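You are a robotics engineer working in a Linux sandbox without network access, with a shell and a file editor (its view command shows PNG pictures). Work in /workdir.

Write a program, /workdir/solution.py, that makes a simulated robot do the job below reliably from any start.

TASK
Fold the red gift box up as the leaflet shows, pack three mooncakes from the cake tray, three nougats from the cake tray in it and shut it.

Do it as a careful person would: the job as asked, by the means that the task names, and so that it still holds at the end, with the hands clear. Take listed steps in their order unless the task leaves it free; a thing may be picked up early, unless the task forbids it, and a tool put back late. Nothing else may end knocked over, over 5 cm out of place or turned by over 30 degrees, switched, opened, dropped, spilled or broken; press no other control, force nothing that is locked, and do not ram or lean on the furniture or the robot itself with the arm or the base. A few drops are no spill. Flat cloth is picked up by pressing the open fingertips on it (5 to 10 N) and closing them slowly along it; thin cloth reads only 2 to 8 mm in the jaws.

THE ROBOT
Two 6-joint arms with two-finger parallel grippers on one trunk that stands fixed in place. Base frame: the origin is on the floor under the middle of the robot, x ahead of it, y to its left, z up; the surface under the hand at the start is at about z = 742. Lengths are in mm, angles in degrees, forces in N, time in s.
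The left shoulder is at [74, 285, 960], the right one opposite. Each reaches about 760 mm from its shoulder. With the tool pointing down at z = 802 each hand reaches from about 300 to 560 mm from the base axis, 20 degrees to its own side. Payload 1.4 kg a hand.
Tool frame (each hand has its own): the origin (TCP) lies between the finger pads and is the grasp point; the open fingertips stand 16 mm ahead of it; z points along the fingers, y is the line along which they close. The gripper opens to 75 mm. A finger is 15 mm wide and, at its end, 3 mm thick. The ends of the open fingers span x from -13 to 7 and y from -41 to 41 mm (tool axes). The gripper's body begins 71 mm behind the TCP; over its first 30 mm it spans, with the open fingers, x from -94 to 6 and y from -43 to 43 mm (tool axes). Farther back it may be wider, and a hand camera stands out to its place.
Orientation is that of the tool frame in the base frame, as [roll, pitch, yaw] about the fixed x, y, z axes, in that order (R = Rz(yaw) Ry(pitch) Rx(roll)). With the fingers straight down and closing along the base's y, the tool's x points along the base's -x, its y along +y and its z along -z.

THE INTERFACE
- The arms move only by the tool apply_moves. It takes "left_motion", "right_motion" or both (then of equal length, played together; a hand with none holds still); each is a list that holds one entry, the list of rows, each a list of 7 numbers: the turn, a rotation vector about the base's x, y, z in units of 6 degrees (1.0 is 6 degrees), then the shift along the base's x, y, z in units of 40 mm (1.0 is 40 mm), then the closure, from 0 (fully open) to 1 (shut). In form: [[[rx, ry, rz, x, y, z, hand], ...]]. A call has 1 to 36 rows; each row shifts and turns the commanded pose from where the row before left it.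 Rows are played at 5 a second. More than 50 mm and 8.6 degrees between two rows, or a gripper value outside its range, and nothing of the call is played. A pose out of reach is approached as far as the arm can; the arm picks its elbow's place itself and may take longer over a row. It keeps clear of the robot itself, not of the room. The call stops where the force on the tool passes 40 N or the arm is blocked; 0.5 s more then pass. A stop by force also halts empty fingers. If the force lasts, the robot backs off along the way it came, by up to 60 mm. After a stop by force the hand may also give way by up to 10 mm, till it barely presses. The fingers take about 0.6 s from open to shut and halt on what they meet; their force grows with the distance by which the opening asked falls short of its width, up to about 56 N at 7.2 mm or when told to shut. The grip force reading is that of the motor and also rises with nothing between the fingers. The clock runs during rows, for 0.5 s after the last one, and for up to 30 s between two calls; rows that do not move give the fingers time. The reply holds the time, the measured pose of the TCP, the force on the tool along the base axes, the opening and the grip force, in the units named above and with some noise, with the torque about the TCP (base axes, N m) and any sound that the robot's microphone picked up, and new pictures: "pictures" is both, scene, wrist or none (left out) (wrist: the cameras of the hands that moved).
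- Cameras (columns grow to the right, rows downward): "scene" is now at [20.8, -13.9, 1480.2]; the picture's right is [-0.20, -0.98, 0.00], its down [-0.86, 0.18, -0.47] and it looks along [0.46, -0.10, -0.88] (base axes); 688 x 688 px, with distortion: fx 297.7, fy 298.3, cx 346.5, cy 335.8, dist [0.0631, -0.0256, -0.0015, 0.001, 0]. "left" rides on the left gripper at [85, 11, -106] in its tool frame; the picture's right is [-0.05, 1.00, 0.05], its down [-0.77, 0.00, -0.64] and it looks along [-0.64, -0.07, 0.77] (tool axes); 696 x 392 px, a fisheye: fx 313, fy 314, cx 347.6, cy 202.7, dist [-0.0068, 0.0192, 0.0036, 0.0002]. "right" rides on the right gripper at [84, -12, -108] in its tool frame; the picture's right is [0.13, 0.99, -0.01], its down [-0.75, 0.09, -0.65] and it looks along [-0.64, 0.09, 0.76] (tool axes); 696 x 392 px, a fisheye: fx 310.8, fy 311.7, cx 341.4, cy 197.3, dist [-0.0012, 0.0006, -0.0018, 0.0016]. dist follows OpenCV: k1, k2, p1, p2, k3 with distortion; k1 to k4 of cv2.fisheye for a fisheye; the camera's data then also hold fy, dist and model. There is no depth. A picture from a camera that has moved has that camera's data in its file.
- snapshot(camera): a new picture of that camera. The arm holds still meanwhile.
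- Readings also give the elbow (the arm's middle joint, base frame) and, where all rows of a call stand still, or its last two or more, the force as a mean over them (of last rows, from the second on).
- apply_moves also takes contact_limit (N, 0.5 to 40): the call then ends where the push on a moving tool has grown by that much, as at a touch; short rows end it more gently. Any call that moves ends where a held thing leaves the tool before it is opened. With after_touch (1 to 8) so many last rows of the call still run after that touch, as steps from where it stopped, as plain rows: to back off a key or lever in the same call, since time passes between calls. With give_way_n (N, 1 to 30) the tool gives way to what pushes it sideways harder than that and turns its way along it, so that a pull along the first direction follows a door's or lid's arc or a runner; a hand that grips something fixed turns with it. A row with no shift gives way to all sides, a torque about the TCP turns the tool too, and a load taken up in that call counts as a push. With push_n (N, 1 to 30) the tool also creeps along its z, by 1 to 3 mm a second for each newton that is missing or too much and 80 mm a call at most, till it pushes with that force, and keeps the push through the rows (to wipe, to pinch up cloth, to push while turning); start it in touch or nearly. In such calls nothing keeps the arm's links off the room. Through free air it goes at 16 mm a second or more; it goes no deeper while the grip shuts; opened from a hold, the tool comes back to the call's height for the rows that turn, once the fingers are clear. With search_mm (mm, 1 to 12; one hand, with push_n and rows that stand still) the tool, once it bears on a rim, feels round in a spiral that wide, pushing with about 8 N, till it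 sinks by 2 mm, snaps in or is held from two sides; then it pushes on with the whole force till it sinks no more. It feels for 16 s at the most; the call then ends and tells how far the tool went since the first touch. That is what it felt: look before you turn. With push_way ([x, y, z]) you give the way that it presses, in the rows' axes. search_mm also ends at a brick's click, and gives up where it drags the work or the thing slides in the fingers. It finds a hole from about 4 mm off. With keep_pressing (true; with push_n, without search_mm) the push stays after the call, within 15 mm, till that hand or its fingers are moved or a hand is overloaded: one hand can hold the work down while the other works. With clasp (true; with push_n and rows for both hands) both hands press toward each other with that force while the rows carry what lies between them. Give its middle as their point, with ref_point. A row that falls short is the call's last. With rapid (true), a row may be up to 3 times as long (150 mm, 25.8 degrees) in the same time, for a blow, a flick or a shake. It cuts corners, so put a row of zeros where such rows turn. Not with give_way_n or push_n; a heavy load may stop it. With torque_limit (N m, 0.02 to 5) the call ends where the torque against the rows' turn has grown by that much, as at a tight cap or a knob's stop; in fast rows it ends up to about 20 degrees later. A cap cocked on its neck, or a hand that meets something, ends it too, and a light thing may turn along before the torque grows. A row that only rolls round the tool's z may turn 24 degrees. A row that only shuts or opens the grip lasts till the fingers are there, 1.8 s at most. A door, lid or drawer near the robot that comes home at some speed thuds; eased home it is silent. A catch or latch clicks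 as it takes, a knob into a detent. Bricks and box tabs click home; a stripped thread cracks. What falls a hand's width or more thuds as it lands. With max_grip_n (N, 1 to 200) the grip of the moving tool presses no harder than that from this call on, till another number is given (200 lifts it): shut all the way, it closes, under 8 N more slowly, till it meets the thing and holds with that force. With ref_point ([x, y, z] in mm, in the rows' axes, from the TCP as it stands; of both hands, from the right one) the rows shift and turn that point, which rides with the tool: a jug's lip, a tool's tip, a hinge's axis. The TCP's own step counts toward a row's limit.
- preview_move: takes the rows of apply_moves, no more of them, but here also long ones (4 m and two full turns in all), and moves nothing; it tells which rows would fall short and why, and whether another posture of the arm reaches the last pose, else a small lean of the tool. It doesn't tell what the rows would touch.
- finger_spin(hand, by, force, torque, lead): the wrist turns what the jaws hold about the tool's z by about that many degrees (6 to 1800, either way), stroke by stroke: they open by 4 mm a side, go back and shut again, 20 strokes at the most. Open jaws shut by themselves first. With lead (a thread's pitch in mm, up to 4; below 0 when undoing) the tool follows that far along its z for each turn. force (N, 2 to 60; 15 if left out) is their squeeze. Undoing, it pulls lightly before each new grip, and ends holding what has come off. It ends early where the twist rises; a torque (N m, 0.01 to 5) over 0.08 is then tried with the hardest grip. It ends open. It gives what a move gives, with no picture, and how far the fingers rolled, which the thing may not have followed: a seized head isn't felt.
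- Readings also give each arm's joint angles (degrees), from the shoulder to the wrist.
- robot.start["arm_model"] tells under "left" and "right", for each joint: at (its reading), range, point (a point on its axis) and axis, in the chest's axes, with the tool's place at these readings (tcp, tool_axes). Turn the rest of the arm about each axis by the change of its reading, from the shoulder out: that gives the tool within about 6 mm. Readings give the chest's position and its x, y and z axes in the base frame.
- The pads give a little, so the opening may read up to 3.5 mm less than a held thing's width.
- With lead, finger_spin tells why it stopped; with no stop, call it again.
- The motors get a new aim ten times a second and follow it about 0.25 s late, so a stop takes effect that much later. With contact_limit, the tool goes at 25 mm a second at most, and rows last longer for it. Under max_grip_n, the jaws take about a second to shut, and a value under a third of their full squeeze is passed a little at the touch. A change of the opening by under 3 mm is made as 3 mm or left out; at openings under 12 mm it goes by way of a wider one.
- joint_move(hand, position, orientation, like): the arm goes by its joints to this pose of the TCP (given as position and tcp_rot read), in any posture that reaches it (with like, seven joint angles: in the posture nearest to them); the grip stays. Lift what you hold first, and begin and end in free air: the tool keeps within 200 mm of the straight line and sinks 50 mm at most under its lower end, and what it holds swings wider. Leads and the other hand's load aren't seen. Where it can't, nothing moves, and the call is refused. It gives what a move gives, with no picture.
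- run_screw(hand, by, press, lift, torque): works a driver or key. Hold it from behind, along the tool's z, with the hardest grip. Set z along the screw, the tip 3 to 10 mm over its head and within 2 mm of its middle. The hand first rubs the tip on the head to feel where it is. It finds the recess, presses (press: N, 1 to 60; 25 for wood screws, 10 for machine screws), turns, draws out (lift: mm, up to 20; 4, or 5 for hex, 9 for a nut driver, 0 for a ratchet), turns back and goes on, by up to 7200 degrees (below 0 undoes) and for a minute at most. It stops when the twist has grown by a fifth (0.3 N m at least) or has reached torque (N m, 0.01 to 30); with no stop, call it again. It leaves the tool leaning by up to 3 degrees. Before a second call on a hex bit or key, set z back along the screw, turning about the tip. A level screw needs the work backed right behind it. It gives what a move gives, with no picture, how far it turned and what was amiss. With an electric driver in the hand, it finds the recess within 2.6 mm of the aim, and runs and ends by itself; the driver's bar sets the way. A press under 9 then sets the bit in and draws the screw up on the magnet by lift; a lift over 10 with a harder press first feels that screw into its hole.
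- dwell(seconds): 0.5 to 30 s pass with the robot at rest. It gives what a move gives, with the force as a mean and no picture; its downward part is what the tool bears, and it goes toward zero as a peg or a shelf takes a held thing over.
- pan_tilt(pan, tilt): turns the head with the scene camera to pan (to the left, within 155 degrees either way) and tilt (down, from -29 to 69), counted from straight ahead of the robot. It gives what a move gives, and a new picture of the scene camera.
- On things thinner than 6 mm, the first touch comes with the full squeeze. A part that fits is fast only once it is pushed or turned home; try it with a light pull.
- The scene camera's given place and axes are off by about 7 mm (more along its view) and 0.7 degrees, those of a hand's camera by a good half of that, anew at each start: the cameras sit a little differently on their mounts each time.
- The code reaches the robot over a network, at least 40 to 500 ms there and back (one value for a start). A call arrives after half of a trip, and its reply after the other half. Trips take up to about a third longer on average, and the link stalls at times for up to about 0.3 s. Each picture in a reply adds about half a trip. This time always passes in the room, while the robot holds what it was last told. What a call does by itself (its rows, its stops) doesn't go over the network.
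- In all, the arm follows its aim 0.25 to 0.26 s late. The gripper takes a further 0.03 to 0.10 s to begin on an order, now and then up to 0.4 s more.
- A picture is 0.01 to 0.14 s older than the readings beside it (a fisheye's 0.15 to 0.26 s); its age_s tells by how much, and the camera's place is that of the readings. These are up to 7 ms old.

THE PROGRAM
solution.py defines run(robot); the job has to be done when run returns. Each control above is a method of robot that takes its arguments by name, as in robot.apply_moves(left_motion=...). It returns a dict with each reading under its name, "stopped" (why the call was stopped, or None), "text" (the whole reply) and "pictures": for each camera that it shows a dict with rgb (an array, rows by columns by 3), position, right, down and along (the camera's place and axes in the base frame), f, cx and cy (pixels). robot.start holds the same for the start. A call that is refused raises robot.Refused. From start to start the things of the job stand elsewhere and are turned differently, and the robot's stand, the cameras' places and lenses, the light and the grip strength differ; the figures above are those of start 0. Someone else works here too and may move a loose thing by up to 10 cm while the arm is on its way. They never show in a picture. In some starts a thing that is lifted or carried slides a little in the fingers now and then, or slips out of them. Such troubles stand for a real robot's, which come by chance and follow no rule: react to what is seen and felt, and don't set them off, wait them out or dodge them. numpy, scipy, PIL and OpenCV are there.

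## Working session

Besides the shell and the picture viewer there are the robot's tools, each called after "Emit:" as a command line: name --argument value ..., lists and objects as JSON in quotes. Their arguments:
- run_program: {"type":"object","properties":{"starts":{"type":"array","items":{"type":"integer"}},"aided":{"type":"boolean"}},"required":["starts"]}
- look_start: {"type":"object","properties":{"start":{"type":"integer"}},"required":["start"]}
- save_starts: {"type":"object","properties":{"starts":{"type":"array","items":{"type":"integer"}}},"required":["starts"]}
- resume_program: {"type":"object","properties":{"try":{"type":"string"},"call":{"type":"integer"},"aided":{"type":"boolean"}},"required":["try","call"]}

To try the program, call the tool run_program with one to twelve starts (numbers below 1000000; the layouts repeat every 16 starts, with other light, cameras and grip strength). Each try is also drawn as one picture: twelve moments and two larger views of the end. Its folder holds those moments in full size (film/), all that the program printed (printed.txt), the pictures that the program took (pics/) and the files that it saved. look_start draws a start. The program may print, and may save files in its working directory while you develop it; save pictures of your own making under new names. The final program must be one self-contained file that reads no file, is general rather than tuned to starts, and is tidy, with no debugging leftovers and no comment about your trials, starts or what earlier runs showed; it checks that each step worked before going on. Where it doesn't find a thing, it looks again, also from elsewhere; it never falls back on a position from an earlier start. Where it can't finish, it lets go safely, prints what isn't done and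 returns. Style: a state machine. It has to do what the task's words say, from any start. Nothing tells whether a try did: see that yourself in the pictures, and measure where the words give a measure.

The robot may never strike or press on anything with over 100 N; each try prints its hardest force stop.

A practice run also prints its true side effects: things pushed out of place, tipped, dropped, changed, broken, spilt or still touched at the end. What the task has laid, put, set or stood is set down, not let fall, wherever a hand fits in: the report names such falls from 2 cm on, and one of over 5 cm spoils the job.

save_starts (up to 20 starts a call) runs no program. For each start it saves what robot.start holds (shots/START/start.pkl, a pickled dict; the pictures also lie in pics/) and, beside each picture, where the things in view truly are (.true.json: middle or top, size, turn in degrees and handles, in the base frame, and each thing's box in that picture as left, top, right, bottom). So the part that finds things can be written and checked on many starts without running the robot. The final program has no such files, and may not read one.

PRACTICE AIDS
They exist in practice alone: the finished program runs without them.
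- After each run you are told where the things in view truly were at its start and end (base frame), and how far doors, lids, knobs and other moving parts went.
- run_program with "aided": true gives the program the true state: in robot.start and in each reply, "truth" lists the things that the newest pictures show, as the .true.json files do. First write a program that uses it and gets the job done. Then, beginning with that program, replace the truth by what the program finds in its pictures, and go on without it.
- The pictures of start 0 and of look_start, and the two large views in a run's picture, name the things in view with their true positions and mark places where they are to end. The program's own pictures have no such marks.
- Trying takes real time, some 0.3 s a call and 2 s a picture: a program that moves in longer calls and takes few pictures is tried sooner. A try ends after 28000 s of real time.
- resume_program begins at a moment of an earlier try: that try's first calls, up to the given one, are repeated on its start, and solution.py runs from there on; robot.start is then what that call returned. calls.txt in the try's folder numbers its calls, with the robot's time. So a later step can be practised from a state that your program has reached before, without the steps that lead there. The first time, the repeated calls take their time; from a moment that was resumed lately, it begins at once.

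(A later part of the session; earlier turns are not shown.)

```bash
cd /workdir && cat src/f_worker.py; cat dev/g.sh; dev/g.sh 111 136 250 412 170
```

```text
# ---------------------------------------------------------------- working at the table

AWAY = {hand: frame(attitude(75 * side, 15), (130, 620 * side, 1000)) for hand, side in HANDS.items()}
WORKPLACE = np.array([405, 0])  # where both hands reach best
PLACES = list(product(range(320, 500, 20), range(-150, 271, 30), (-15, 0, 15)))  # x, y and turn


class Worker:
    """Keeps track of what is on the table, moves it about, and teams the hands up on the box."""

    def __init__(self, robot):
        self.robot, self.belief, self.random = robot, Belief(), np.random.default_rng(0)
        self.arms = Arms(robot, self.belief)
        self.table = self.tray = self.actor = self.holder = self.hold = None
        self.clutter, self.cakes, self.packed = NOTHING, [], []
        self.home = None  # where the tray stood before it was moved
        self.tried = []  # the poses at which work began; what has to be done again is done another way

    @property
    def level(self):
        return self.belief.box[2, 3] - CARD / 2

    @property
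    def headroom(self):
        return self.level + standing(self.belief.angles)[:, 2].max(initial=40) + 25

    @property
    def room(self):
        return Room(self.table, np.r_[self.clutter, rim_balls(self.tray, 18), cake_balls(self.cakes)], self.tried)

    @property
    def room_for_tray(self):
        return Room(self.table, np.r_[self.clutter, card_balls(self.belief.poses())], self.tried)

    @property
    def room_for_hand(self):
        card = card_balls(self.belief.poses())
        return Room(self.table, np.r_[self.clutter, card[card[:, 2] > self.level + 10]], self.tried)

    @property
    def supply(self):
        """Where the tray is expected."""
        return self.tray.pose[:3, 3] if self.tray else np.median([cake.foot for cake in self.cakes], 0)

    @property
    def server(self):
        """The hand on the tray's side of the box."""
        return "left" if self.tray.pose[1, 3] > self.belief.box[1, 3] else "right"

    def go(self, height, **poses):
        """Take hands over a height to these poses; they open unless they carry a cake."""
        self.arms.travel(height, **{hand: Goal(within_reach(hand, pose), 0 if self.arms.carries(hand) else OPEN)
                                    for hand, pose in poses.items()})

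    def serve(self, pose):
        """Take the serving hand to a pose, as low as the card beneath its way allows; the other hand keeps away."""
        hand, card = self.server, card_balls(self.belief.poses())
        if length(self.arms.tip(other(hand)) - AWAY[other(hand)][:3, 3]) > 50:
            self.go(self.headroom, **{other(hand): AWAY[other(hand)]})
        track = balls_at(np.linspace(self.arms.tip(hand), pose[:3, 3], 12), 75)
        beneath = gap((card * (1, 1, 0, 1))[:, None], track * (1, 1, 0, 1)) < 0
        clearance = 38 if self.arms.carries(hand) else 20  # a cake may swing down between the fingers
        self.go(card[beneath, 2].max(initial=self.level + 30) + clearance, **{hand: pose})

    def look(self, camera):
        return self.belief.place(self.arms.view(camera))

    def overview(self, attempt, turns=(0,)):
        """A picture of the whole table; each attempt turns the head another way."""
        self.go(max(self.headroom, 900), **AWAY)
        self.robot.pan_tilt(pan=(20, 0, -20)[attempt % 3], tilt=62)
        view = self.look("scene")
        self.belief.locate(view, turns)
        return view

    def calibrate(self):
        """Learn the errors of the arms from looks at the flat box in different postures."""
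        for hand in HANDS:
            foot = np.r_[FOOT[hand][:2], self.level]
            for reach, spin, height in ((380, 0, 190), (480, -70, 110), (480, 70, 110), (500, 0, 70)):
                line = np.maximum(self.belief.box[:3, 3] - foot, (380, -999, 0))
                place = foot + min(length(line), reach) * unit(line) - 60 * heading(bearing(line) + spin) + height * Z
                self.go(0, **{**AWAY, hand: frame(attitude(bearing(line) + spin), place)})
                view, scene = self.arms.view(hand), self.look("scene")
                if hand in self.belief.mount or self.belief.find_mount(view):
                    self.belief.locate(scene)
                    self.belief.update([view, scene])
            if hand not in self.belief.mount:
                raise Trouble("a hand's camera does not show its fingertips")

    def survey(self, name="floor", *choices):
        """Look where the box is, from beside one of its panels, and which of each choice of states it is in."""
        belief = self.belief
        x, y, _ = apply(belief.poses()[name], PANELS[name].corners.mean(0))
        x, z = max(x - 90, 290), max(self.level + 160, self.headroom)
        self.go(self.headroom, **{hand: frame(attitude(-25 * side, 10), (x, side * np.clip(side * y + 160, -60, 520), z))
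                                  for hand, side in HANDS.items()})
        if not belief.explain([self.look("scene"), *map(self.look, HANDS)], 5, choices):
            belief.loosen(20)
            raise Trouble("the box does not look as expected")

    def glance(self, *hands):
        """Check with the hands' cameras that the box is where it was, and learn how the hands stand to it."""
        views, belief = list(map(self.look, hands)), self.belief
        before = belief.mean.copy(), belief.covariance.copy()
        belief.loosen(2)
        if belief.update(views) < 0.5:
            belief.mean, belief.covariance = before
            raise Trouble("the box is not where it was")
        return views

    def hide_packed(self, view):
        """Disregard the packed cakes in a picture, and expect no cake to show through a wall."""
        poses = self.belief.poses()
        outside = [name for name, pose in poses.items() if (view.pose - pose)[:3, 3] @ pose[:3, 2] < 0]
        view.clear *= 1 - view.cover(poses, outside)
        for cake in self.packed:
            view.hide(apply(self.belief.box, cake.foot + 1.04 * cake.size * CAKE_SHAPE * WRAPPER_PLACE))
        return view

    def see_cakes(self, view):
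        """Note and tell the loose cakes that a picture shows; those that it cannot show are taken to be where they were."""
        packed = [apply(self.belief.box, cake.foot) for cake in self.packed]
        hidden = [cake for cake in self.cakes if sample(view.clear, view.project(cake_balls([cake])[:, :3])).mean() < 0.8]
        shown, self.cakes = find_cakes(self.hide_packed(view), self.level + TRAY_FLOOR), []
        for cake in shown + hidden:
            if all(length(cake.foot - foot) > 36 for foot in packed + [known.foot for known in self.cakes]):
                self.cakes.append(cake)
        self.cakes = [cake for cake in self.cakes if length(cake.foot - [self.supply, self.belief.box[:3, 3]]).min() < 240
                      and (not self.table or inset(self.table, cake.foot) > -60)]
        return shown

    def see_tray(self, view):
        """Find the tray and its cakes in a picture, where it is expected or else farther off."""
        shown = self.see_cakes(view)
        if not self.tray and not self.cakes:
            raise Trouble("no cakes are in sight")
        known, distant = self.tray or Tray(np.eye(4), TRAY_SIZE, 0), view.camera == "scene"

        def search(spread, turns, offset=0):
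            middle = np.r_[self.supply[:2], self.level] + offset
            tray, merit = fit_tray(view, known._replace(pose=frame(known.pose[:3, :3], middle)),
                                   [cake for cake in shown if length(cake.foot - middle) < 130], spread, turns)
            return {merit - 0.001 * spread: tray}

        fits = {**search(40, [0]), **search(110 if self.tray else 50, (-8, 8, *range(-80, 90, 20)))}
        if distant and max(fits) < 0.28:
            for offset in 220 * heading(np.arange(0, 360, 45)):
                fits.update(search(110, (-8, 8), offset))
        tray = fits[max(fits)]
        if tray.match < (0.28 if distant else 0.42):
            raise Trouble("the tray is not in sight")
        self.tray = tray._replace(size=known.size) if distant and self.tray else tray

    def view_from_above(self, point):
        aim = azimuth(self.server, point)
        self.serve(frame(attitude(aim), np.r_[point[:2], self.level + 150] - 100 * heading(aim)))
        return self.look(self.server)

    def move(self, step, settle=0, options=(), **paths):
        """Move hands through goals of the box frame."""
        self.arms.move(step, settle, options, **{hand: [placed(self.belief.box, goal) for goal in goals]
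                                                 for hand, goals in paths.items()})

    def touch(self, **goals):
        return self.arms.touch(**{hand: placed(self.belief.box, goal) for hand, goal in goals.items()})

    def at_rest(self, hand):
        """The goal, in the box frame, at which a hand stays where it is without pushing."""
        return Goal(np.linalg.inv(self.belief.box) @ self.arms.pose(hand))

    def lift(self, *hands):
        self.move(10, **{hand: [raised(self.at_rest(hand), height) for height in (0, 20)] for hand in hands})

    def choose(self, work, origin, room):
        ways = plan(work, origin, room).ways
        if not ways:
            raise Trouble("the hands have no room for this")
        self.tried += [origin @ way.goals[0].pose for way in ways.values()][:1]
        return ways

    def hover(self, ways):
        """Bring the hands over their first goals for a last look; a hand that has none goes out of the way."""
        goals = {hand: Goal(pose, OPEN) for hand, pose in AWAY.items()}
        for hand, (_, _, (goal, *_)) in ways.items():
            goals[hand] = placed(self.belief.box, raised(Goal(goal.pose, goal.opening), max(70 - goal.pose[2, 3], 15)))
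        self.arms.travel(self.headroom, **goals)
        self.glance(*ways)

    def fits(self, start, end):
        """Whether the box has room to slide straight from one pose to another, and stands safely there."""
        card = apply(blend(start, end, np.linspace(0, 1, 6)), card_balls(panel_poses(np.eye(4), self.belief.angles))[:, :3])
        shadow = balls_at(card * (1, 1, 0) + self.level * Z, np.maximum(card[..., 2] - self.level - 45, 16))  # wider if tall
        gaps = np.array([gap(balls_at(card, CARD), self.clutter), gap(shadow, rim_balls(self.tray))])
        footing = inset(self.table, apply(end, [(0, 0, 0), (0, 150, 0)])).min()
        return all(gaps.min(1) > np.minimum(gaps[:, 0] - 2, 8)) and footing > 70

    def sliding(self, start, end):
        return sliding(self.belief.angles, np.linalg.inv(start) @ end, cake_balls(self.packed))

    def can_slide(self, start, end, bound=999):
        return np.allclose(start, end) or self.fits(start, end) and plan(self.sliding(start, end), start, self.room, bound).ways

    def best_place(self, works, places):
        """The pose that best suits these pieces of work, counting the effort of sliding the box to it; None if none does."""
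        box, room = self.belief.box, self.room
        targets, askew = [(0, box)], wrapped(bearing(box[:, 0]), 180)
        for x, y, spin in {(x, y, spin * (abs(spin) > 6)) for x, y, yaw in places for spin in (0, yaw - askew)}:
            target = frame(turn(Z, spin) @ box[:3, :3], (x, y, box[2, 3]))
            effort = 20 + 0.08 * length(apply(target, (0, 30, 0))[:2] - WORKPLACE) + 15 * bool(spin) + 0.2 * abs(spin)
            targets.append((effort, target))
        best, choice = 330, None
        for cost, target in sorted(targets, key=lambda option: option[0]):
            if cost > best - 3:
                break
            halt = frame(box[:3, :3], target[:3, 3])  # it may only be possible to turn it once it is there
            detour = length((halt - box)[:3, 3]) > 25 and self.fits(halt, target)
            if not (detour or target is box or self.fits(box, target)):
                continue
            for work, most in zip(works, (999, 80, 80)):  # what comes later can be done elsewhere
                cost += plan(work, target, room, min(best - cost, most)).cost if cost < best - 1 else 0
            if cost < best - 3 and self.can_slide(box, target):
                best, choice = cost, target
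            elif cost < best - 18 and detour and self.can_slide(box, halt) and self.can_slide(halt, target, 45):
                best, choice = cost + 15, halt
        return choice

    def slide(self, target, *choices):
        ways = self.choose(self.sliding(self.belief.box, target), self.belief.box, self.room)
        self.hover(ways)
        self.move(20, **{hand: [raised(way.goals[0], 18)._replace(force=0 * Z)] for hand, way in ways.items()})
        paths, heights = {}, self.touch(**{hand: way.goals[1] for hand, way in ways.items()})
        for hand, way in ways.items():
            pull = 3 * unit(way.goals[-1].pose[:3, 3] - way.goals[0].pose[:3, 3])
            paths[hand] = [raised(goal, heights[hand])._replace(force=goal.force + pull * (number > 0))
                           for number, goal in enumerate(way.goals[1:])]
        self.move(12, **paths)
        lags = {hand: (path[-1].pose - self.at_rest(hand).pose)[:3, 3] * (1, 1, 0) for hand, path in paths.items()}
        self.move(12, **{hand: [path[-1]._replace(pose=shifted(path[-1].pose, lags[hand]))] for hand, path in paths.items()})
        self.lift(*ways)
        self.belief.expect_box(target, 10)
        self.survey("floor", *choices)

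    def make_room(self, *works):
        """Slide the box until it stands well for these pieces of work."""
        for _ in range(3):
            target = self.best_place(works, PLACES)
            if target is None:
                target = self.best_place(works, self.random.uniform((300, -150, -25), (490, 180, 30), (2000, 3)))
            if target is None or np.allclose(target, self.belief.box):
                break
            self.slide(target)

    def team_up(self, work, *later):
        """Hold the box down with one hand and bring the other over the start of its stroke; tell what they chose."""
        self.make_room(work, *later)
        ways = self.choose(work, self.belief.box, self.room)
        self.hover(ways)
        self.actor, self.holder = ways
        press = ways[self.holder].goals[0]
        self.hold = raised(press, self.touch(**{self.holder: press})[self.holder])
        self.move(5, **{self.holder: [self.hold]})
        return [way.choice for way in ways.values()]

    def stroke(self, goals, step=8, **options):
        """Move the working hand while the holding hand takes up its push."""
        braces = [self.hold._replace(force=self.hold.force - goal.force * (0.55, 0.55, 0)) for goal in goals]
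        try:
            self.move(step, 0, options, **{self.actor: goals, self.holder: braces})
        except Trouble as trouble:
            if "held thing" not in str(trouble):  # card that gives way between the fingers is reported so
                raise

    def prise(self, crease, hook):
        """Lift a flat panel by friction on its cut edge until it stays ajar; a light first bite bares more of the edge."""
        for effort in (0.68, 1):
            height = self.touch(**{self.actor: beside_panel(crease, hook)})[self.actor]
            self.stroke([raised(prising(crease, hook, angle, effort), height)
                         for angle in np.r_[0, 0, 0, 0:6:1.5, 7:22:3.5, np.linspace(25, crease.AJAR, 6)]], 45)
            self.arms.wait(4)
            self.stroke([on_panel(crease, hook, crease.AJAR - 6, 0, 0), beside_panel(crease, hook, 14, 25)], 20)

    def bend(self, crease, target, *later):
        """Bend a panel up from the table to an angle, and keep it there for its crease to set."""
        hook, _ = self.team_up(creasing(self.belief.angles, crease, target), *later)
        start = sum(self.belief.angles[name] for name in crease.state(0))
        if start < 16:
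            self.prise(crease, hook)
            start = 10
        self.stroke([beside_panel(crease, hook, 10, start, 8)], 10)
        goals = [on_panel(crease, hook, angle, 9) for angle in np.linspace(start + 2, target, 13)]
        self.stroke(goals, 12)
        for name, angle in crease.state(target).items():
            self.belief.expect_fold(name, SET * angle)
        self.arms.wait(8)
        back = [on_panel(crease, hook, angle, 9, 0) for angle in np.linspace(target - 10, SET * target - 10, 6)]
        self.stroke(back + [raised(back[-1], 25)], 12)
        self.lift(self.holder)

    def right_side(self, ear, rotation):
        """Push the side with this ear upright, and take both hands off the card."""
        self.stroke([raised(on_side(ear, rotation, 28), height) for height in (35, 0)], 15)
        self.stroke([on_side(ear, rotation, 0)])
        self.stroke([raised(on_side(ear, rotation, 16), height) for height in (0, 35)], 15)
        self.lift(self.holder)

    def drag_tray(self, place, spin=0):
        """Pinch the tray's rim and draw it over the table to a place, turning it by an angle."""
        arms, hand, tray = self.arms, self.server, self.tray
        shift = (place - tray.pose[:3, 3]) * (1, 1, 0)
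        grips = Ways(rim_grips(tray, shift, spin), cake_balls(self.cakes), [hand])
        way = self.choose(Work(grips), np.eye(4), self.room_for_hand)[hand]
        self.go(self.headroom, **{hand: raised(way.goals[0], 90).pose})
        view = self.look(hand)
        self.see_tray(view)
        if length(self.tray.pose[:3, 3] - tray.pose[:3, 3]) > 35:
            self.tray = tray
            raise Trouble("the tray is not where it was")
        self.tray = fit_side(view, self.tray, way.choice[0])
        grip = on_rim(self.tray, *way.choice)
        if gap(hand_balls(grip.pose, grip.opening), cake_balls(self.cakes)) < -5:
            raise Trouble("a cake lies where the fingers would take the rim")
        self.home = tray.pose if self.home is None else self.home
        arms.move(25, 1, **{hand: [raised(grip, 30)]})
        pose = raised(grip, arms.touch(**{hand: grip})[hand] + 1.5).pose
        arms.move(10, 5, dict(max_grip_n=25), **{hand: [Goal(pose), Goal(pose, 0)]})
        steps = tray_motion(tray, shift, spin)
        for last, step in zip(steps, steps[1:]):
            if not 1.5 < arms.width(hand) < 9:
                raise Trouble("the fingers do not hold the tray's rim")
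            arms.move(12, **{hand: [Goal(shifted(step @ pose, 2 * Z), 0, 1.5 * unit(shift))]})
            moved = step @ np.linalg.inv(last)
            self.tray = self.tray._replace(pose=moved @ self.tray.pose)
            self.cakes = [cake._replace(foot=apply(moved, cake.foot)) for cake in self.cakes]
        end = arms.pose(hand)
        arms.move(10, 3, dict(max_grip_n=200), **{hand: [Goal(end), Goal(end, 22)]})
        self.lift(hand)
        self.see_tray(self.view_from_above(self.supply))

    def let_go(self):
        """Ease off, open the fingers a little unless they carry a cake, and lift them away from the robot."""
        arms = self.arms
        for shift in ((0, 0, 0), (0, 0, 15), (12, 0, 15)):
            goals = {hand: [Goal(shifted(arms.pose(hand), shift), max(arms.opening[hand], 22))]
                     for hand in HANDS if not arms.carries(hand)}
            try:
                arms.move(12, 1, dict(max_grip_n=200), **goals)
            except Trouble:
                arms.command = arms.read_both()
                arms.part()
#!/bin/bash
# g.sh run start from to [width]
awk -v a=$3 -v b=$4 '/^#/{n=substr($1,2)+0} /^==/{match($0,/@[0-9]+/); n=substr($0,RSTART+1,RLENGTH-1)+0} n>=a&&n<=b' /workdir/runs/$(printf %03d $1)_start$2/log.txt | cut -c1-${5:-200}
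#250 l[-5.2 66.3 -1.3] F(0 -0 20) w0 r[142.7 -56.8 35.0] F(-4 -2 2) w0 rfe=83
#251 l[-4.3 66.1 -0.9] F(0 1 20) w0 r[112.0 -57.4 33.9] F(7 4 2) w0 rs=92
#252 l[-4.4 66.4 -0.7] F(2 -0 16) w0 r[129.8 -57.3 66.2] F(-2 0 -1) w0 rs=81
#253 l[-6.1 65.1 17.9] F(0 1 -2) w0
#254 l[11.8 87.6 157.9] F(1 0 -0) w74 r[-38.8 -226.8 158.2] F(3 1 0) w75
   sv 0.98 (368,88,9)e(-9,6,2,1) rfe=84
== tuck ears @257 t=628 cpu=141
#258 l[-0.8 61.1 71.0] F(0 0 1) w0 r[-1.1 -164.6 71.4] F(0 0 2) w72
   gl 0.98
   ways r(0,-1,2,6,72)6 l(0,62)14
#261 l[0.2 61.5 4.7] F(0 -1 2) w0
#262 l[-1.9 64.6 0.9] F(-2 0 4) w0
#263 l[-2.3 64.3 0.5] F(-1 1 7) w0
#264 l[-5.4 66.7 -1.4] F(-0 -1 18) w0
#265 r[0.6 -164.7 6.6] F(0 -0 2) w72
#266 r[1.4 -165.5 3.5] F(-1 -0 2) w72
#267 r[1.0 -165.6 1.4] F(-0 0 1) w72
#268 r[0.9 -165.6 0.2] F(-0 -1 2) w72
#269 r[0.9 -165.6 -0.7] F(5 2 5) w72
#270 r[0.6 -165.4 -1.2] F(-1 -0 7) w72
#271 l[-5.3 65.8 -1.1] F(-0 2 21) w0 r[0.4 -137.9 65.3] F(-3 -8 2) w52 rgb=(377,84,743,8,0) iw=14 wt=15 fw=26
#273 l[-6.5 66.9 -1.5] F(0 1 21) w0 r[-1.1 -170.6 25.1] F(4 1 -1) w72 iw=0 wt=2 fw=8
#274 r[0.4 -166.7 4.7] F(-1 -1 1) w72
#275 r[0.9 -167.0 1.3] F(-2 -0 1) w72
#276 r[0.5 -166.5 0.5] F(-2 -1 1) w72 fw=7
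#277 r[0.8 -166.5 -0.4] F(2 1 1) w72 fw=6
#278 r[0.4 -166.7 -0.9] F(-1 -1 3) w72 fw=5
#279 r[0.5 -166.9 -0.9] F(2 1 5) w72
#280 r[0.6 -167.5 -1.7] F(-4 -3 9) w72
#281 l[-5.2 65.7 -1.1] F(0 3 18) w0 r[5.0 -117.5 63.4] F(-5 -4 -2) w52 iw=8 wt=12 fw=45
#283 l[-6.8 66.9 -1.7] F(0 2 21) w0 r[-0.4 -171.0 25.4] F(6 3 -1) w72 iw=1 wt=4 fw=22
#284 l[-6.8 67.0 -1.7] F(1 1 20) w0 r[0.4 -169.5 4.3] F(-4 -2 3) w72 fw=11
#285 l[-6.8 67.1 -1.7] F(1 -0 18) w0 r[2.3 -33.5 78.3] F(5 1 4) w25 iw=13 wt=40 fw=94 rfe=119 lfe=108
#286 iw=12 wt=41 rfe=117
#287 l[-7.0 67.0 -1.9] F(1 0 20) w0 r[-0.2 -117.5 103.8] F(6 5 0) w36 iw=2 wt=21 fw=54 lfe=83 rfe=83
#288 l[-7.9 65.6 17.6] F(-0 1 -2) w0 ls=75
#289 l[-63.0 69.2 158.6] F(2 -0 0) w75 r[-113.3 -246.0 157.7] F(2 2 1) w75 rs=78
   sv 0.96 (367,89,9)e(-10,5,2,1) fw=58(54) wt=9(21) iw=7(2)
== raise front @292 t=704 cpu=148
   slide (340,60,9)
#293 l[-0.3 112.6 69.9] F(-1 1 1) w0 r[-347.2 -661.6 255.3] F(0 3 -0) w75
   gl 0.97
   ways l(0,113)0
#295 l[0.2 112.9 19.6] F(0 -0 2) w0
#296 l[0.1 113.8 3.9] F(-3 1 1) w0
#297 l[-0.6 115.5 1.5] F(-1 -1 1) w0
#298 l[-0.9 114.7 1.2] F(-3 0 2) w0
#299 l[-0.8 115.0 0.8] F(1 0 6) w0
#300 l[-29.4 93.2 -0.3] F(5 6 19) w0 rgb=(360,62,743,8,0)
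#301 l[-35.4 86.4 -0.2] F(4 7 20) w0 rgb=(355,55,743,9,0)
#302 l[-34.0 87.9 17.5] F(2 -0 -0) w0
#303 l[-22.7 166.3 156.9] F(-0 1 -0) w75 r[-76.3 -148.5 160.5] F(-2 -2 -1) w75 iw=1 fw=52
   sv 0.97 (347,59,10)e(-8,4,2,1) wt=9(21)
#307 l[-37.3 61.7 71.2] F(-0 -0 2) w0 r[-54.8 -189.0 100.7] F(-1 -0 1) w62
   gl 0.93
   ways r(55,-1)0 l(-38,62)26
#310 l[-37.1 61.3 3.5] F(-2 0 1) w0
#311 l[-38.1 61.6 2.2] F(4 -1 3) w0
#312 l[-38.2 61.7 1.8] F(-1 1 9) w0
#313 l[-40.3 65.3 -0.9] F(1 -0 22) w0
#314 l[-40.5 65.3 -0.9] F(2 0 22) w0 r[-55.3 -188.4 85.2] F(0 -0 2) w62
#315 l[-40.5 65.3 -0.9] F(1 -0 21) w0 r[-55.2 -161.9 84.4] F(-3 -4 1) w62 iw=2 wt=22 fw=57
#316 l[-39.1 63.7 -0.1] F(-2 1 20) w0 r[-53.7 -112.4 88.7] F(-4 -5 1) w62 wt=24 lfe=87 fw=83
#317 l[-39.1 63.7 -0.2] F(-1 1 20) w0 r[-53.2 -91.8 83.7] F(5 2 0) w62 iw=5 wt=30 lfe=100 fw=93
#318 l[-39.3 63.7 -0.2] F(0 -0 20) w0 r[-53.5 -80.5 74.5] F(-2 -6 3) w62 iw=10 wt=42 lfe=108 fw=94
#319 l[-39.6 64.5 -0.2] F(-1 0 19) w0 r[-53.4 -76.7 66.0] F(-3 -4 7) w62 wt=53 iw=13 lfe=113 ls=78
#320 l[-38.7 65.5 -0.4] F(-1 -1 20) w0 r[-53.5 -76.2 62.7] F(2 0 10) w62 wt=54 lfe=115 iw=17 ls=79
#321 l[-38.8 65.5 -0.5] F(-1 -1 20) w0 r[-53.9 -73.9 57.2] F(2 -3 18) w59 wt=48 iw=32 ls=80
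#322 l[-38.8 65.5 -0.5] F(0 0 20) w0 r[-54.7 -72.6 54.2] F(3 -4 24) w55 lfe=116 wt=46 iw=39 ls=81
#323 wt=48 iw=42 fw=93 ls=83
#324 l[-38.8 65.6 -0.5] F(0 -1 20) w0 r[-55.3 -69.9 50.5] F(3 -6 26) w48 iw=43
#325 wt=50 iw=45 fw=92 ls=85
#326 wt=51 iw=47 fw=91 ls=86
#327 lfe=115 iw=49 ls=87
#328 l[-39.0 65.7 -0.5] F(0 -0 20) w0 r[-55.2 -67.1 45.8] F(2 -4 24) w40 iw=50 ls=88
#329 lfe=114 iw=54 ls=89
#330 lfe=113 iw=58 ls=91
#331 l[-39.1 65.8 -0.4] F(-0 -1 19) w0 r[-53.8 -67.9 30.7] F(-1 -2 5) w35 lfe=91 wt=70 iw=62 fw=90 ls=88
#332 l[-39.1 65.7 -0.4] F(1 -1 19) w0 r[-52.9 -72.4 25.3] F(1 1 4) w31 lfe=89 iw=69 wt=75 fw=88
#333 l[-39.2 65.8 -0.4] F(0 -1 20) w0 r[-53.4 -75.7 22.3] F(0 1 3) w22 lfe=90 iw=79 wt=80 fw=89
#334 l[-39.4 60.4 3.5] F(-3 1 2) w0 r[-54.6 -76.2 23.5] F(1 1 4) w14 !stopped in row 1 (right hand): the held thing left the tool; the commanded pose is now the measured 
#335 l[-41.2 66.7 -1.2] F(-1 -4 21) w0 r[-55.3 -80.5 24.1] F(-3 -0 0) w10 rgb=(354,57,743,8,0) iw=108 wt=70 fw=90 rbe=90
#336 l[-41.0 66.6 -1.3] F(-0 -4 22) w0 r[-55.7 -80.7 25.1] F(-4 -0 2) w10 iw=109 wt=69
#337 l[-41.0 66.6 -1.3] F(-1 -3 21) w0 r[-55.7 -80.5 25.5] F(1 2 1) w10
#338 l[-41.0 66.6 -1.3] F(-1 -3 22) w0 r[-56.1 -80.5 25.3] F(-5 -1 2) w10
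#339 l[-41.0 66.6 -1.2] F(-1 -3 22) w0 r[-56.0 -80.8 25.4] F(-5 -3 3) w10
#340 l[-41.0 66.6 -1.2] F(-1 -4 22) w0 r[-56.2 -80.5 25.3] F(-6 -4 4) w10
#341 l[-41.0 66.6 -1.2] F(0 -4 21) w0 r[-56.4 -80.3 25.3] F(-4 -2 4) w10
#342 l[-40.8 66.5 -1.3] F(-1 -3 21) w0 r[-56.3 -80.4 25.1] F(-7 -3 8) w10 rgb=(355,57,743,8,0)
#343 l[-40.4 66.4 -0.9] F(-0 -3 23) w0 r[-56.5 -81.3 26.3] F(-9 -3 14) w10 rgb=(355,57,743,9,0)
#344 l[-40.3 66.3 -0.9] F(-1 -2 21) w0 r[-57.0 -80.9 28.0] F(-9 -3 20) w10
#345 l[-40.3 66.3 -0.9] F(1 -3 22) w0 r[-57.5 -81.3 30.4] F(-7 -1 22) w10
#346 l[-40.4 66.3 -0.9] F(0 -1 22) w0 r[-58.4 -81.8 29.7] F(2 4 22) w10 wt=70
#347 l[-40.4 66.3 -0.9] F(0 -2 21) w0 r[-58.5 -81.8 29.3] F(2 4 25) w10
#348 l[-40.3 66.3 -0.9] F(-0 -4 22) w0 r[-59.4 -82.1 29.2] F(-5 -1 27) w10
#349 l[-40.3 66.3 -0.9] F(0 -3 22) w0 r[-59.9 -82.1 28.8] F(-5 -0 27) w10
#351 l[-40.4 66.3 -0.9] F(-0 -2 22) w0 r[-59.6 -81.9 28.7] F(4 3 29) w10
#353 l[-40.2 66.3 -0.9] F(-1 -2 22) w0 r[-60.2 -82.2 27.3] F(-4 -1 28) w10
#355 l[-40.2 66.3 -0.9] F(-1 -2 22) w0 r[-60.4 -82.2 27.3] F(-4 -1 30) w10
#357 l[-40.1 66.2 -0.9] F(-1 -3 21) w0 r[-60.7 -82.4 28.0] F(-0 4 31) w10 iw=108
#359 l[-40.3 66.3 -0.9] F(0 -2 21) w0 r[-60.8 -82.4 27.5] F(5 4 30) w10
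#361 l[-40.1 66.3 -0.9] F(0 -3 22) w0 r[-60.6 -82.4 27.3] F(-3 1 33) w10
#364 l[-40.1 66.3 -0.9] F(-1 -4 22) w0 r[-60.5 -82.5 28.6] F(-2 1 34) w10
#373 l[-40.4 66.5 -0.7] F(-0 -2 21) w0 r[-59.6 -83.4 86.6] F(4 3 -1) w30 iw=64 lfe=83 wt=42 fw=54 ls=80
#374 l[-41.6 71.3 15.7] F(0 -0 -3) w0 rgb=(354,58,743,9,0)
#375 l[-43.5 88.0 154.3] F(-0 0 -1) w75 r[-99.8 -231.3 157.0] F(2 2 0) w73
   sv 0.87 (346,64,10)e(-8,6,2,1) wt=32(42) iw=75(64) ls=85(80) lfe=88(83)
== roll front @378 t=860 cpu=157
#379 l[-0.1 66.3 68.6] F(-1 -0 1) w0 r[-54.8 -137.4 76.0] F(0 0 1) w64
   gl 0.94
   ways r(55,-1)0 l(0,62)26
#382 l[0.2 64.6 2.9] F(1 1 2) w0
#383 l[-1.0 64.4 0.9] F(-7 5 17) w0 rgb=(354,57,743,9,0)
#384 l[-7.9 69.2 -4.8] F(-0 1 25) w0 rgb=(355,57,743,9,0)
#385 l[-7.9 69.2 -4.7] F(0 0 22) w0 r[-55.5 -137.6 62.2] F(-0 -0 2) w64
#386 l[-8.7 68.9 -5.4] F(-1 1 25) w0 r[-51.6 -78.8 61.8] F(-3 -2 1) w64 iw=63 lfe=84 wt=41 fw=55
#387 l[-8.9 69.0 -5.7] F(-1 2 28) w0 r[-51.1 -79.8 55.2] F(-2 -3 1) w64 lfe=83 fw=54
#388 l[-8.9 69.0 -5.7] F(-2 2 27) w0 r[-52.3 -82.5 48.4] F(1 -2 4) w60 lfe=79 iw=64 wt=44 fw=50
#389 l[-8.9 69.0 -5.7] F(-1 2 28) w0 r[-52.9 -88.4 43.8] F(-0 -5 6) w56 lfe=77 wt=47 fw=43 ls=81
#390 l[-8.9 69.0 -5.7] F(0 2 26) w0 r[-53.3 -94.1 40.7] F(1 -6 9) w49 lfe=76 wt=49 fw=40 ls=82
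#391 l[-8.9 69.0 -5.7] F(-1 3 28) w0 r[-53.6 -100.3 37.4] F(1 -6 9) w40 rgb=(355,57,743,8,0) wt=51 fw=36
#392 l[-0.9 59.6 1.6] F(-1 2 8) w0 r[-55.1 -114.3 34.8] F(1 -1 2) w34 !stopped in row 1 (right hand): the held thing left the tool; the commanded pose is now the measured
#393 l[-8.9 67.3 -6.5] F(1 0 29) w0 r[-57.4 -112.9 27.2] F(1 -12 8) w30 rgb=(354,57,743,8,0) lfe=65 iw=60 wt=55 fw=23
#394 l[-0.6 57.4 1.6] F(-1 1 6) w0 r[-59.8 -125.4 26.4] F(0 -2 2) w23 !stopped in row 1 (right hand): the held thing left the tool; the commanded pose is now the measured
#395 l[-0.4 57.5 1.5] F(-2 2 8) w0 r[-65.3 -130.2 22.0] F(0 -1 -0) w16 !stopped in row 7 (right hand): the held thing left the tool; the commanded pose is now the measure
#396 l[-9.3 65.1 -6.7] F(-0 2 31) w0 r[-67.0 -118.7 35.1] F(-0 -11 8) w4 rgb=(350,61,743,6,0) lfe=71 iw=24 wt=43 fw=36 ls=78
#397 l[-7.3 66.2 -6.9] F(-1 3 32) w0 r[-65.6 -119.9 34.5] F(-8 -12 7) w8 rgb=(352,63,743,6,0) iw=40 wt=51 fw=19
#398 l[-7.2 66.3 -6.9] F(-1 4 33) w0 r[-65.7 -118.6 34.7] F(-7 -13 6) w9 iw=43 wt=52 fw=18
#399 l[-7.1 66.2 -6.9] F(-0 5 32) w0 r[-65.4 -116.9 35.6] F(-8 -12 5) w10 iw=45 wt=53 fw=17
#400 l[-7.1 66.3 -6.9] F(0 5 32) w0 r[-65.9 -115.8 35.1] F(-11 -14 6) w12 rgb=(353,63,743,6,0) iw=50 wt=54 fw=14
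#401 l[-7.0 66.3 -6.9] F(-1 3 31) w0 r[-65.9 -112.9 36.4] F(-2 -8 9) w13 iw=51 wt=55
#402 l[-6.9 66.5 -6.9] F(-1 2 32) w0 r[-66.8 -112.4 37.3] F(-9 -12 12) w13 rgb=(353,64,743,6,0) iw=52
#403 l[-6.8 66.4 -6.9] F(-1 3 30) w0 r[-67.4 -111.2 38.6] F(-8 -12 15) w13 iw=53
#404 l[-6.8 66.4 -6.9] F(-1 3 30) w0 r[-68.3 -109.2 40.9] F(-6 -10 19) w13 iw=55 fw=13
#405 l[2.6 55.9 1.7] F(0 1 6) w0 r[-73.7 -112.5 42.8] F(5 3 2) w14 !stopped in row 1 (right hand): the force on the tool passed its limit at 40 N (the readings are from a
  !! roll front: stopped in row 1 (right hand): the force on the tool passed its limit at 40 N (the readings are from after the stop); the commanded pose is now the measu
== roll front @405 t=906 cpu=161
#406 l[10.3 49.2 8.1] F(0 0 4) w22 r[-70.7 -110.0 39.4] F(4 2 -0) w22 !left hand out of reach, approached as far as the arm can: row 1 (row 1: the arm can't take that pos
#407 r[-68.4 -107.4 53.2] F(6 5 -2) w22 iw=58 wt=42 fw=24
#408 r[-54.0 -106.0 66.1] F(-1 -1 1) w22 iw=57
#409 l[-40.6 182.9 142.2] F(3 -1 1) w0 r[-79.6 -143.5 156.1] F(1 1 -1) w75
   sv 0.85 (343,68,9)e(-8,5,2,2) fw=26 iw=63(57) ls=88(78) lfe=89(77)
== recover @412 t=915 cpu=162
```

```bash
cd /workdir && cat src/e_ways.py
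```

```text
# ---------------------------------------------------------------- what the hands do, in the box frame

HOLD, DRAG = 16, 12
SLIP = 1.15  # fingertips that drag the card go this much farther than it does
SET = 0.595  # the share of a bend that a crease keeps
FLOOR_SPOTS = list(product(range(-76, 77, 38), range(-62, 63, 31)))
LID_SPOTS = list(product(range(-76, 77, 38), range(152, 250, 24)))
LEANS = [(0, np.eye(3))] + [(lean, turn(heading(toward), lean)) for lean in (14, 26) for toward in range(0, 360, 45)]
ROWS = {"mooncake": 38, "nougat": -27}
FRONT_ROOM, LID_ROOM = 225, 340  # what the work needs beside the robot's middle, at each end of the box
Hook = namedtuple("Hook", "along side pitch lean opening")

# Stages of rolling the front: the angles of the front wall and of the knee above it, the opening, the push inward and down.
ROLL = ((54, 32, 62), (72, 45, 62, 3, 1), (82, 56, 62, 3, 2), (90, 66, 62, 2.5, 3), (91, 80, 62, 1, 4), (90, 90, 62, 0, 5),
        (90, 104, 60, 0, 5), (90, 112, 56, 0, 5), (90, 120, 48, 0, 5), (90, 128, 40, 0, 5), (90, 136, 35, 0, 5),
        (90, 146, 30, 0, 4), (90, 158, 23, 0, 2), (90, 170, 16, 0, 1))
# Stages of shutting: the angles of the back wall and of the lid, and how far from its end the lid is pushed.
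SWING = ((55, 8, 42), (72, 12, 42), (88, 14, 40), (90, 28, 36), (90, 42, 34), (90, 56, 33))
TUCK = ((90, 64, 32), (90, 70, 31), (90, 76, 30), (90, 81, 29))
SEAT = ((90, 86, 28), (90, 90, 27))
# The way (y, z, load) of the fingers that hold the front wall down and then guide the lid's flap in behind it.
GUIDE = ((-81, 55.5, 12), (-81, 60), (-70, 58), (-72, 49), (-78, 60), (-100, 100))


def presses(spots, obstacles, load=HOLD, motions=(np.eye(4),), cost=lambda spot: 0):
    """The ways to press shut fingertips on one of these spots of the card, and to take it through motions."""
    stances = [(lean, frame(tilt @ attitude(yaw))) for lean, tilt in LEANS for yaw in range(0, 360, 45)]
    tracks = [(spot, motions @ frame(origin=(*spot, CARD / 2))) for spot in spots]
    return Ways((Way(0.3 * lean + cost(spot), spot, [Goal(pose, 0, -load * Z) for pose in track @ stance])
                 for spot, track in tracks for lean, stance in stances), obstacles)


def holds(spots, angles, *states, **costs):
    """The ways to hold the card down while its creases pass through these states."""
    return presses(spots, np.unique(np.concatenate([standing({**angles, **state}) for state in ({}, *states)]), axis=0), **costs)


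def is_shut(angles):
    return angles["back wall"] + angles["lid"] > 173


def shoving(shift):
    """Pushing the shut box along one of its axes with one fingertip, while the other one keeps the lid down."""
    ahead, ways = unit(shift), []
    for (lean, opening), yaw, pitch in product(((26, 60), (40, 46)), (90, -90), (-20, 0, 20)):
        tilt = turn(np.cross(ahead, Z), lean)
        span = opening * tilt @ ahead
        point = span / 2 - (abs(ahead) @ (96, 81, 0)) * ahead + (53 - span[2]) * Z
        start = frame(tilt @ attitude(bearing(ahead) + yaw, pitch), point)
        goals = [Goal(shifted(start, step), opening, -5 * Z) for step in (-20 * ahead, 0 * shift, shift / 2, shift)]
        ways.append(Way(0.2 * lean + 0.3 * abs(pitch), (lean, yaw, pitch), goals))
    return Work(Ways(ways))


def sliding(angles, motion, contents):
    """Dragging the card over the table: with one fingertip, or with two far apart to turn it."""
    def cost(spot):  # a fingertip that creeps into a crease runs along it
        ends = spot[1] + np.add.outer((0, 0.2 * motion[1, 3]), (-12, 12))
        return 0.3 * abs(motion[0, 3]) * any(ends.min() < PANELS[name].hinge[1] < ends.max() for name in ("back wall", "lid"))

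    if is_shut(angles):
        return shoving(motion[:3, 3])
    drags = partial(presses, obstacles=np.r_[standing(angles), contents], load=DRAG,
                    motions=blend(np.eye(4), motion, SLIP * np.array([0, 0, 0.33, 0.67, 1])))
    if abs(bearing(motion[:, 0])) < 1:
        return Work(drags([(0, 66), (0, 40)] + [(0, 113)] * int(angles["back wall"] < 10), cost=cost))
    return Work(drags(list(product((-60, 0, 60), (190, 250)))), drags(list(product((-50, 0, 50), (-55, 0)))))


def on_panel(crease, hook, angle, overlap=0.0, effort=1.0):
    """The goal of open fingers whose outer pad raises a panel by its cut edge, and then pushes it over."""
    lean = np.interp(angle, (40, 70, 90, 135), (hook.lean, 0, 0, 18))
    opening = np.interp(angle, (45, 100), (hook.opening, 25))
    edge = crease.edge(angle) + hook.along * crease.axis - CARD / 2 * crease.onward(angle)
    point = edge - overlap * crease.radial(max(angle, 90 - lean)) + opening / 2 * crease.onward(90 - lean)
    force = crease.push(angle, crease.depth - 8) - np.interp(angle, (15, 35, 65), (6, 4, 0)) * crease.radial(angle)
    rotation = turn(crease.axis, -lean) @ attitude(bearing(crease.axis * hook.side), hook.pitch)
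    return Goal(frame(rotation, point), opening, effort * force)


def prising(crease, hook, angle, effort=1.0):
    """The goal of a pad that presses on a cut edge hard enough to lift it by friction."""
    thrust, down = effort * crease.thrust * np.interp(angle, (2, 12, 40, 62), (0.6, 1, 1, 0.6)), np.interp(angle, (0, 2), (4, 0))
    force = crease.push(angle, crease.depth) - thrust * crease.radial(angle) - down * Z
    return on_panel(crease, hook, angle)._replace(force=force)


def beside_panel(crease, hook, room=5.0, angle=0.0, overlap=0.0):
    goal = on_panel(crease, hook, angle, overlap, 0)
    return goal._replace(pose=shifted(goal.pose, room * crease.flat))


def creasing(angles, crease, target):
    """Bending a panel whose crease lies on the table."""
    ways = []
    for along, side, pitch, jaws in product(crease.places, (1, -1), (-6, 2, 9), ((10, 40), (6, 72))):
        hook = Hook(along, side, pitch, *jaws)
        goals = [beside_panel(crease, hook), prising(crease, hook, 40), beside_panel(crease, hook, 14, 25)]
        goals += [on_panel(crease, hook, angle, 9) for angle in np.linspace(55, target, 3)]
        ways.append(Way(0.1 * abs(along) + hook.lean + 2 * abs(pitch - 2), hook, goals))
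    spots = LID_SPOTS if carried_by("lid", crease.name) else FLOOR_SPOTS
    farthest = (spots @ crease.flat[:2]).min()

    def weakness(spot):
        return 1.5 * max(farthest + crease.LEVER - spot @ crease.flat[:2], 0)

    return Work(Ways(ways), holds(spots, angles, crease.state(90), crease.state(target), cost=weakness))


def peg(rotation, point, force):
    """The goal of shut fingers whose flanks push at a point."""
    return Goal(frame(rotation, point) @ frame(origin=(5, 0, 16)), 0, force)


def on_ear(crease, rotation, angle, room=0):
    """The goal of shut fingers that turn an ear in; they first push on its end, which does not tip the side over."""
    radius, behind, thrust = (np.interp(angle, (0, 20, 45, 90, 135), table)
                              for table in ((65, 64, 60, 42, 42), (0, 2, 6, 7, 11), (2, 4, 2.5, 0, 0)))
    point = (crease.middle + 14 * crease.axis * np.sign(crease.axis[2]) + radius * crease.radial(angle)
             - behind * crease.onward(angle) + room * crease.flat)
    return peg(rotation, point, (crease.push(angle, radius) - thrust * crease.radial(angle)) * (room == 0))


def on_side(ear, rotation, room):
    """The goal of shut fingers that push the side with this ear upright."""
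    signs = np.sign(ear.middle)
    return peg(rotation, signs * (113 + room, 62, 50), -2 * signs * X * (room == 0))


def pegging(ear, goals, obstacles=NOTHING):
    """The ways to hold shut fingers by an ear; `goals` tells where they go with each rotation."""
    stances = [(lean, tilt @ attitude(bearing(ear.radial(slant)))) for lean, tilt in LEANS for slant in (60, 85, 240, 265)]
    ways = (Way(0.5 * lean + 40 * max(rotation[2, 0], 0), rotation, goals(rotation)) for lean, rotation in stances)
    return Ways(ways, obstacles)


def tucking(angles, name, target):
    """Turning an ear in and righting its side."""
    def goals(rotation):
        return [on_ear(ear, rotation, angles[name], 9), *(on_ear(ear, rotation, angle) for angle in (20, 70, target)),
                on_side(ear, rotation, 28)]

    ear = Crease(angles, name)
    return Work(pegging(ear, goals), holds(FLOOR_SPOTS, angles, {name: 90}, {name: target}))


def righting(angles, name):
    """Pushing the side with this ear upright while the front stands beside it."""
    ear, card = Crease(angles, name), standing(angles)
    strokes = pegging(ear, lambda rotation: [on_side(ear, rotation, room) for room in (10, 28, 0)], card[card[:, 2] > 75])
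    return Work(strokes, holds(FLOOR_SPOTS, angles))


def on_front(crease, along, side, wall, knee, opening, inward=0.0, down=0.0, room=0):
    """The goal of fingers that roll the front up: the inner one pushes the inner wall over, the outer one backs the wall."""
    angle = wall + knee
    point = crease.edge(angle, wall) + along * crease.axis - 14 * crease.radial(max(angle, 90)) - CARD / 2 * crease.onward(angle)
    point += (np.interp(angle, (90, 170, 200), (5, 3, 0)) + opening / 2 + room) * crease.flat
    return Goal(frame(attitude(bearing(side * crease.axis)), point), opening, -inward * crease.flat - down * Z)


def astride(crease, along, side, pitch):
    """The goal of fingers that pinch the rolled front; as they pitch back, the hand itself comes down on the ridge."""
    point = crease.middle + along * crease.axis + np.interp(pitch, (-40, -24), (-7, 25)) * Z - 3.4 * crease.flat
    return Goal(frame(attitude(bearing(side * crease.axis), pitch), point), 0)


def roll_start(angles):
    """The angles of the front wall and of its knee at which the fingers come down on it."""
    return angles["front wall"], min(angles["wall top"] + angles["inner wall"], 190 - angles["front wall"])


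def rolling(angles):
    """Rolling the inner wall over the ears and pressing its tabs home."""
    crease, ways = Front(angles), []
    start = *roll_start(angles), 62
    for offset, side in product((55, 75), (1, -1)):
        place = crease, -offset * side, side
        goals = [on_front(*place, *start, room=20), *(on_front(*place, *stage) for stage in ROLL[1::4]), astride(*place, -27)]
        ways.append(Way(0.2 * offset, place, goals))
    return Work(Ways(ways), holds(FLOOR_SPOTS, angles, {"front wall": 90, "wall top": 20, "inner wall": 70}))


def on_wing(sign, roll, angle, opening, effort=0):
    """The goal of fingers that pinch a wing of the lid to bend the back wall up; they lean it inward, which keeps its crease."""
    wall = about(PANELS["back wall"].hinge, X, angle)
    rotation = turn(X, angle / 6) @ attitude(-90, 0, sign * roll)
    return Goal(frame(rotation, apply(wall, (sign * (95 - 0.38 * roll), 200, 22))), opening, effort * wall[:3, :3] @ (0, 1, 2.5))


def hoisting(angles):
    """Raising the back wall with the lid on it."""
    stages = (angles["back wall"], 40), (40, 0, 1), (70, 0, 1)
    ways = (Way(abs(grip[1] - 14), grip, [on_wing(*grip, *stage) for stage in stages]) for grip in product((1, -1), (9, 14, 20)))
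    return Work(Ways(ways), holds(FLOOR_SPOTS, angles, {"back wall": 70}))


def on_lid(crease, along, spin, wall, lid, overlap, room=0, down=0):
    """The goal of shut fingers that push the lid over from behind."""
    angle = wall + lid
    end, slope = crease.middle + along * crease.axis + 53.3 * crease.radial(wall) + 163 * crease.radial(angle), max(angle, 64)
    lean, pitch = (np.interp(angle, (70, 180), ends) for ends in ((40, 28), (18, 0)))
    rotation = turn(crease.axis, -lean) @ attitude(bearing(crease.flat) + spin, pitch)
    push = 1.5 * crease.onward(angle) + np.interp(angle, (60, 70, 120, 140), (0, 0.4, 0.4, 0)) * crease.radial(angle)
    point = end - overlap * crease.radial(slope) - (4.5 + room) * crease.onward(slope)
    return Goal(frame(rotation, point), 0, push * (room == 0) - down * Z)


def on_ridge(along, yaw, pitch, y, z, load=0):
    return Goal(frame(turn(X, 26) @ attitude(yaw, pitch), (along, y, z)), 0, -load * Z)


def shutting(angles):
    """Swinging the lid over while the other hand holds the front wall and guides the flap."""
    crease, start = Crease(angles, "back wall"), (angles["back wall"], angles["lid"], 0, 12)
    strokes = (Way(0.1 * abs(place[1]), place, [on_lid(*place, *stage) for stage in (start, TUCK[-1], *SWING[::2])])
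               for place in product([crease], (-25, 0, 25), (-90, 90)))
    guides = (Way(0.1 * abs(place[0]) + 0.8 * abs(place[2]), place, [on_ridge(*place, *stage) for stage in GUIDE])
              for place in product((-40, 0, 40), (0, 180), (-12, 0, 12)))
    return Work(Ways(strokes), Ways(guides), spacing=2)


def at_cake(foot, yaw, height, opening):
    """Pitched like this, the slanted edges of the fingers stay clear of other cakes and of the walls."""
    return Goal(frame(attitude(yaw, 18), foot + height * Z), opening)


def cell(kind, x):
    return np.array([x, ROWS[kind], CARD / 2])


def packing(box, hand):
    """Reaching all the places of the cakes."""
    goals = [at_cake(cell(kind, x), 180 * (box[0, 0] < 0), 70, 0) for kind in KINDS for x in (-55, 55)]
    return Work(Ways([Way(0, None, goals + [raised(goal, -62) for goal in goals])], hands=[hand]))


# ---------------------------------------------------------------- what a hand does at the tray

def on_rim(tray, number, yaw, pitch):
    point = RIM_PLACE[number] * tray.size - 3 * RIM_NORMAL[number] + (TRAY_FLOOR + 1) * Z
    return Goal(tray.pose @ frame(attitude(bearing(RIM_NORMAL[number]) + yaw, pitch), point), 34)


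def tray_motion(tray, shift, spin):
    """The steps of a move of the tray, as transforms of the base frame."""
    return blend(tray.pose, shifted(tray.pose @ frame(turn(Z, spin)), shift), np.linspace(0, 1, 5)) @ np.linalg.inv(tray.pose)


def rim_grips(tray, shift, spin):
    """The ways to move the tray by its rim, away from the corners; it swings least when drawn in line with its middle."""
    steps = tray_motion(tray, shift, spin)[::2]
    for grip in product(np.flatnonzero(length(RIM_PLACE) < 0.6), (90, -90), (0, 15, 30)):
        start = on_rim(tray, *grip)
        lever = start.pose[:3, 3] - tray.pose[:3, 3]
        cost = 0.3 * abs(np.cross(lever, unit(shift))[2]) + 10 * (lever @ shift < 0) + 0.3 * grip[2]
        yield Way(cost, grip, [start._replace(pose=pose) for pose in steps @ start.pose])


def parking(tray, cakes, box, hand, room):
    """The nearest place for the tray that leaves room for folding and keeps its cakes within reach."""
    middle, rim = tray.pose[:3, 3], rim_balls(tray)[::2]
    shifts = np.array(list(product(range(-200, 161, 10), range(0, 361, 10), [0]))) * (1, HANDS[hand], 1)
    points, needed = rim[:, :3] + shifts[:, None], LID_ROOM if box[1, 1] * HANDS[hand] > 0 else FRONT_ROOM
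    costs = (0.3 * length(shifts) + np.maximum(needed - (HANDS[hand] * points[..., 1]).min(1), 0)
             + np.maximum(abs(length((middle + shifts - FOOT[hand])[:, :2]) - 380) - 50, 0))
    load = cake_balls(cakes)[:, :3] + shifts[:, None]
    footing = np.minimum(inset(room.table, points).min(1) + 50, inset(room.table, load).min(1, initial=99))
    for number in np.argsort(costs):
        gaps = gap(balls_at(rim[:, :3] + np.linspace(0, shifts[number], 8)[:, None], 5), room.obstacles)
        if gaps.min() > min(gaps[0] - 4, 10) and footing[number] > 0:
            return middle + shifts[number]
    return middle


def probes(foot):
    """The ways to come down on a cake with shut fingertips, however it lies."""
    return [Way(lean, None, [Goal(frame(tilt @ attitude(yaw), foot + height * Z), 0, -3 * Z) for height in (55, 25)])
            for (lean, tilt), yaw in product(LEANS, range(0, 360, 45))]


def cake_grips(cakes, kinds, tray, box, hand):
    """The ways to take a cake of these kinds, the cheaper the more room the fingers have; one astray in the box comes first."""
    for cake in (cake for cake in cakes if cake.kind in kinds):
        around = np.r_[rim_balls(tray), cake_balls([known for known in cakes if known is not cake])]
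        for yaw in cake.yaw + np.arange(0, 360, 90):
            goals = [at_cake(cake.foot, yaw, height, cake.size + 15) for height in (2, 50)]
            room = gap(hand_balls(*goals[0][:2])[:2], around)
            cost = 2 * max(15 - room, 0) + 0.05 * abs(wrapped(yaw - azimuth(hand, cake.foot)))
            yield Way(cost + 100 * (length(cake.foot - box[:3, 3]) > 110), (cake, yaw), goals)
```

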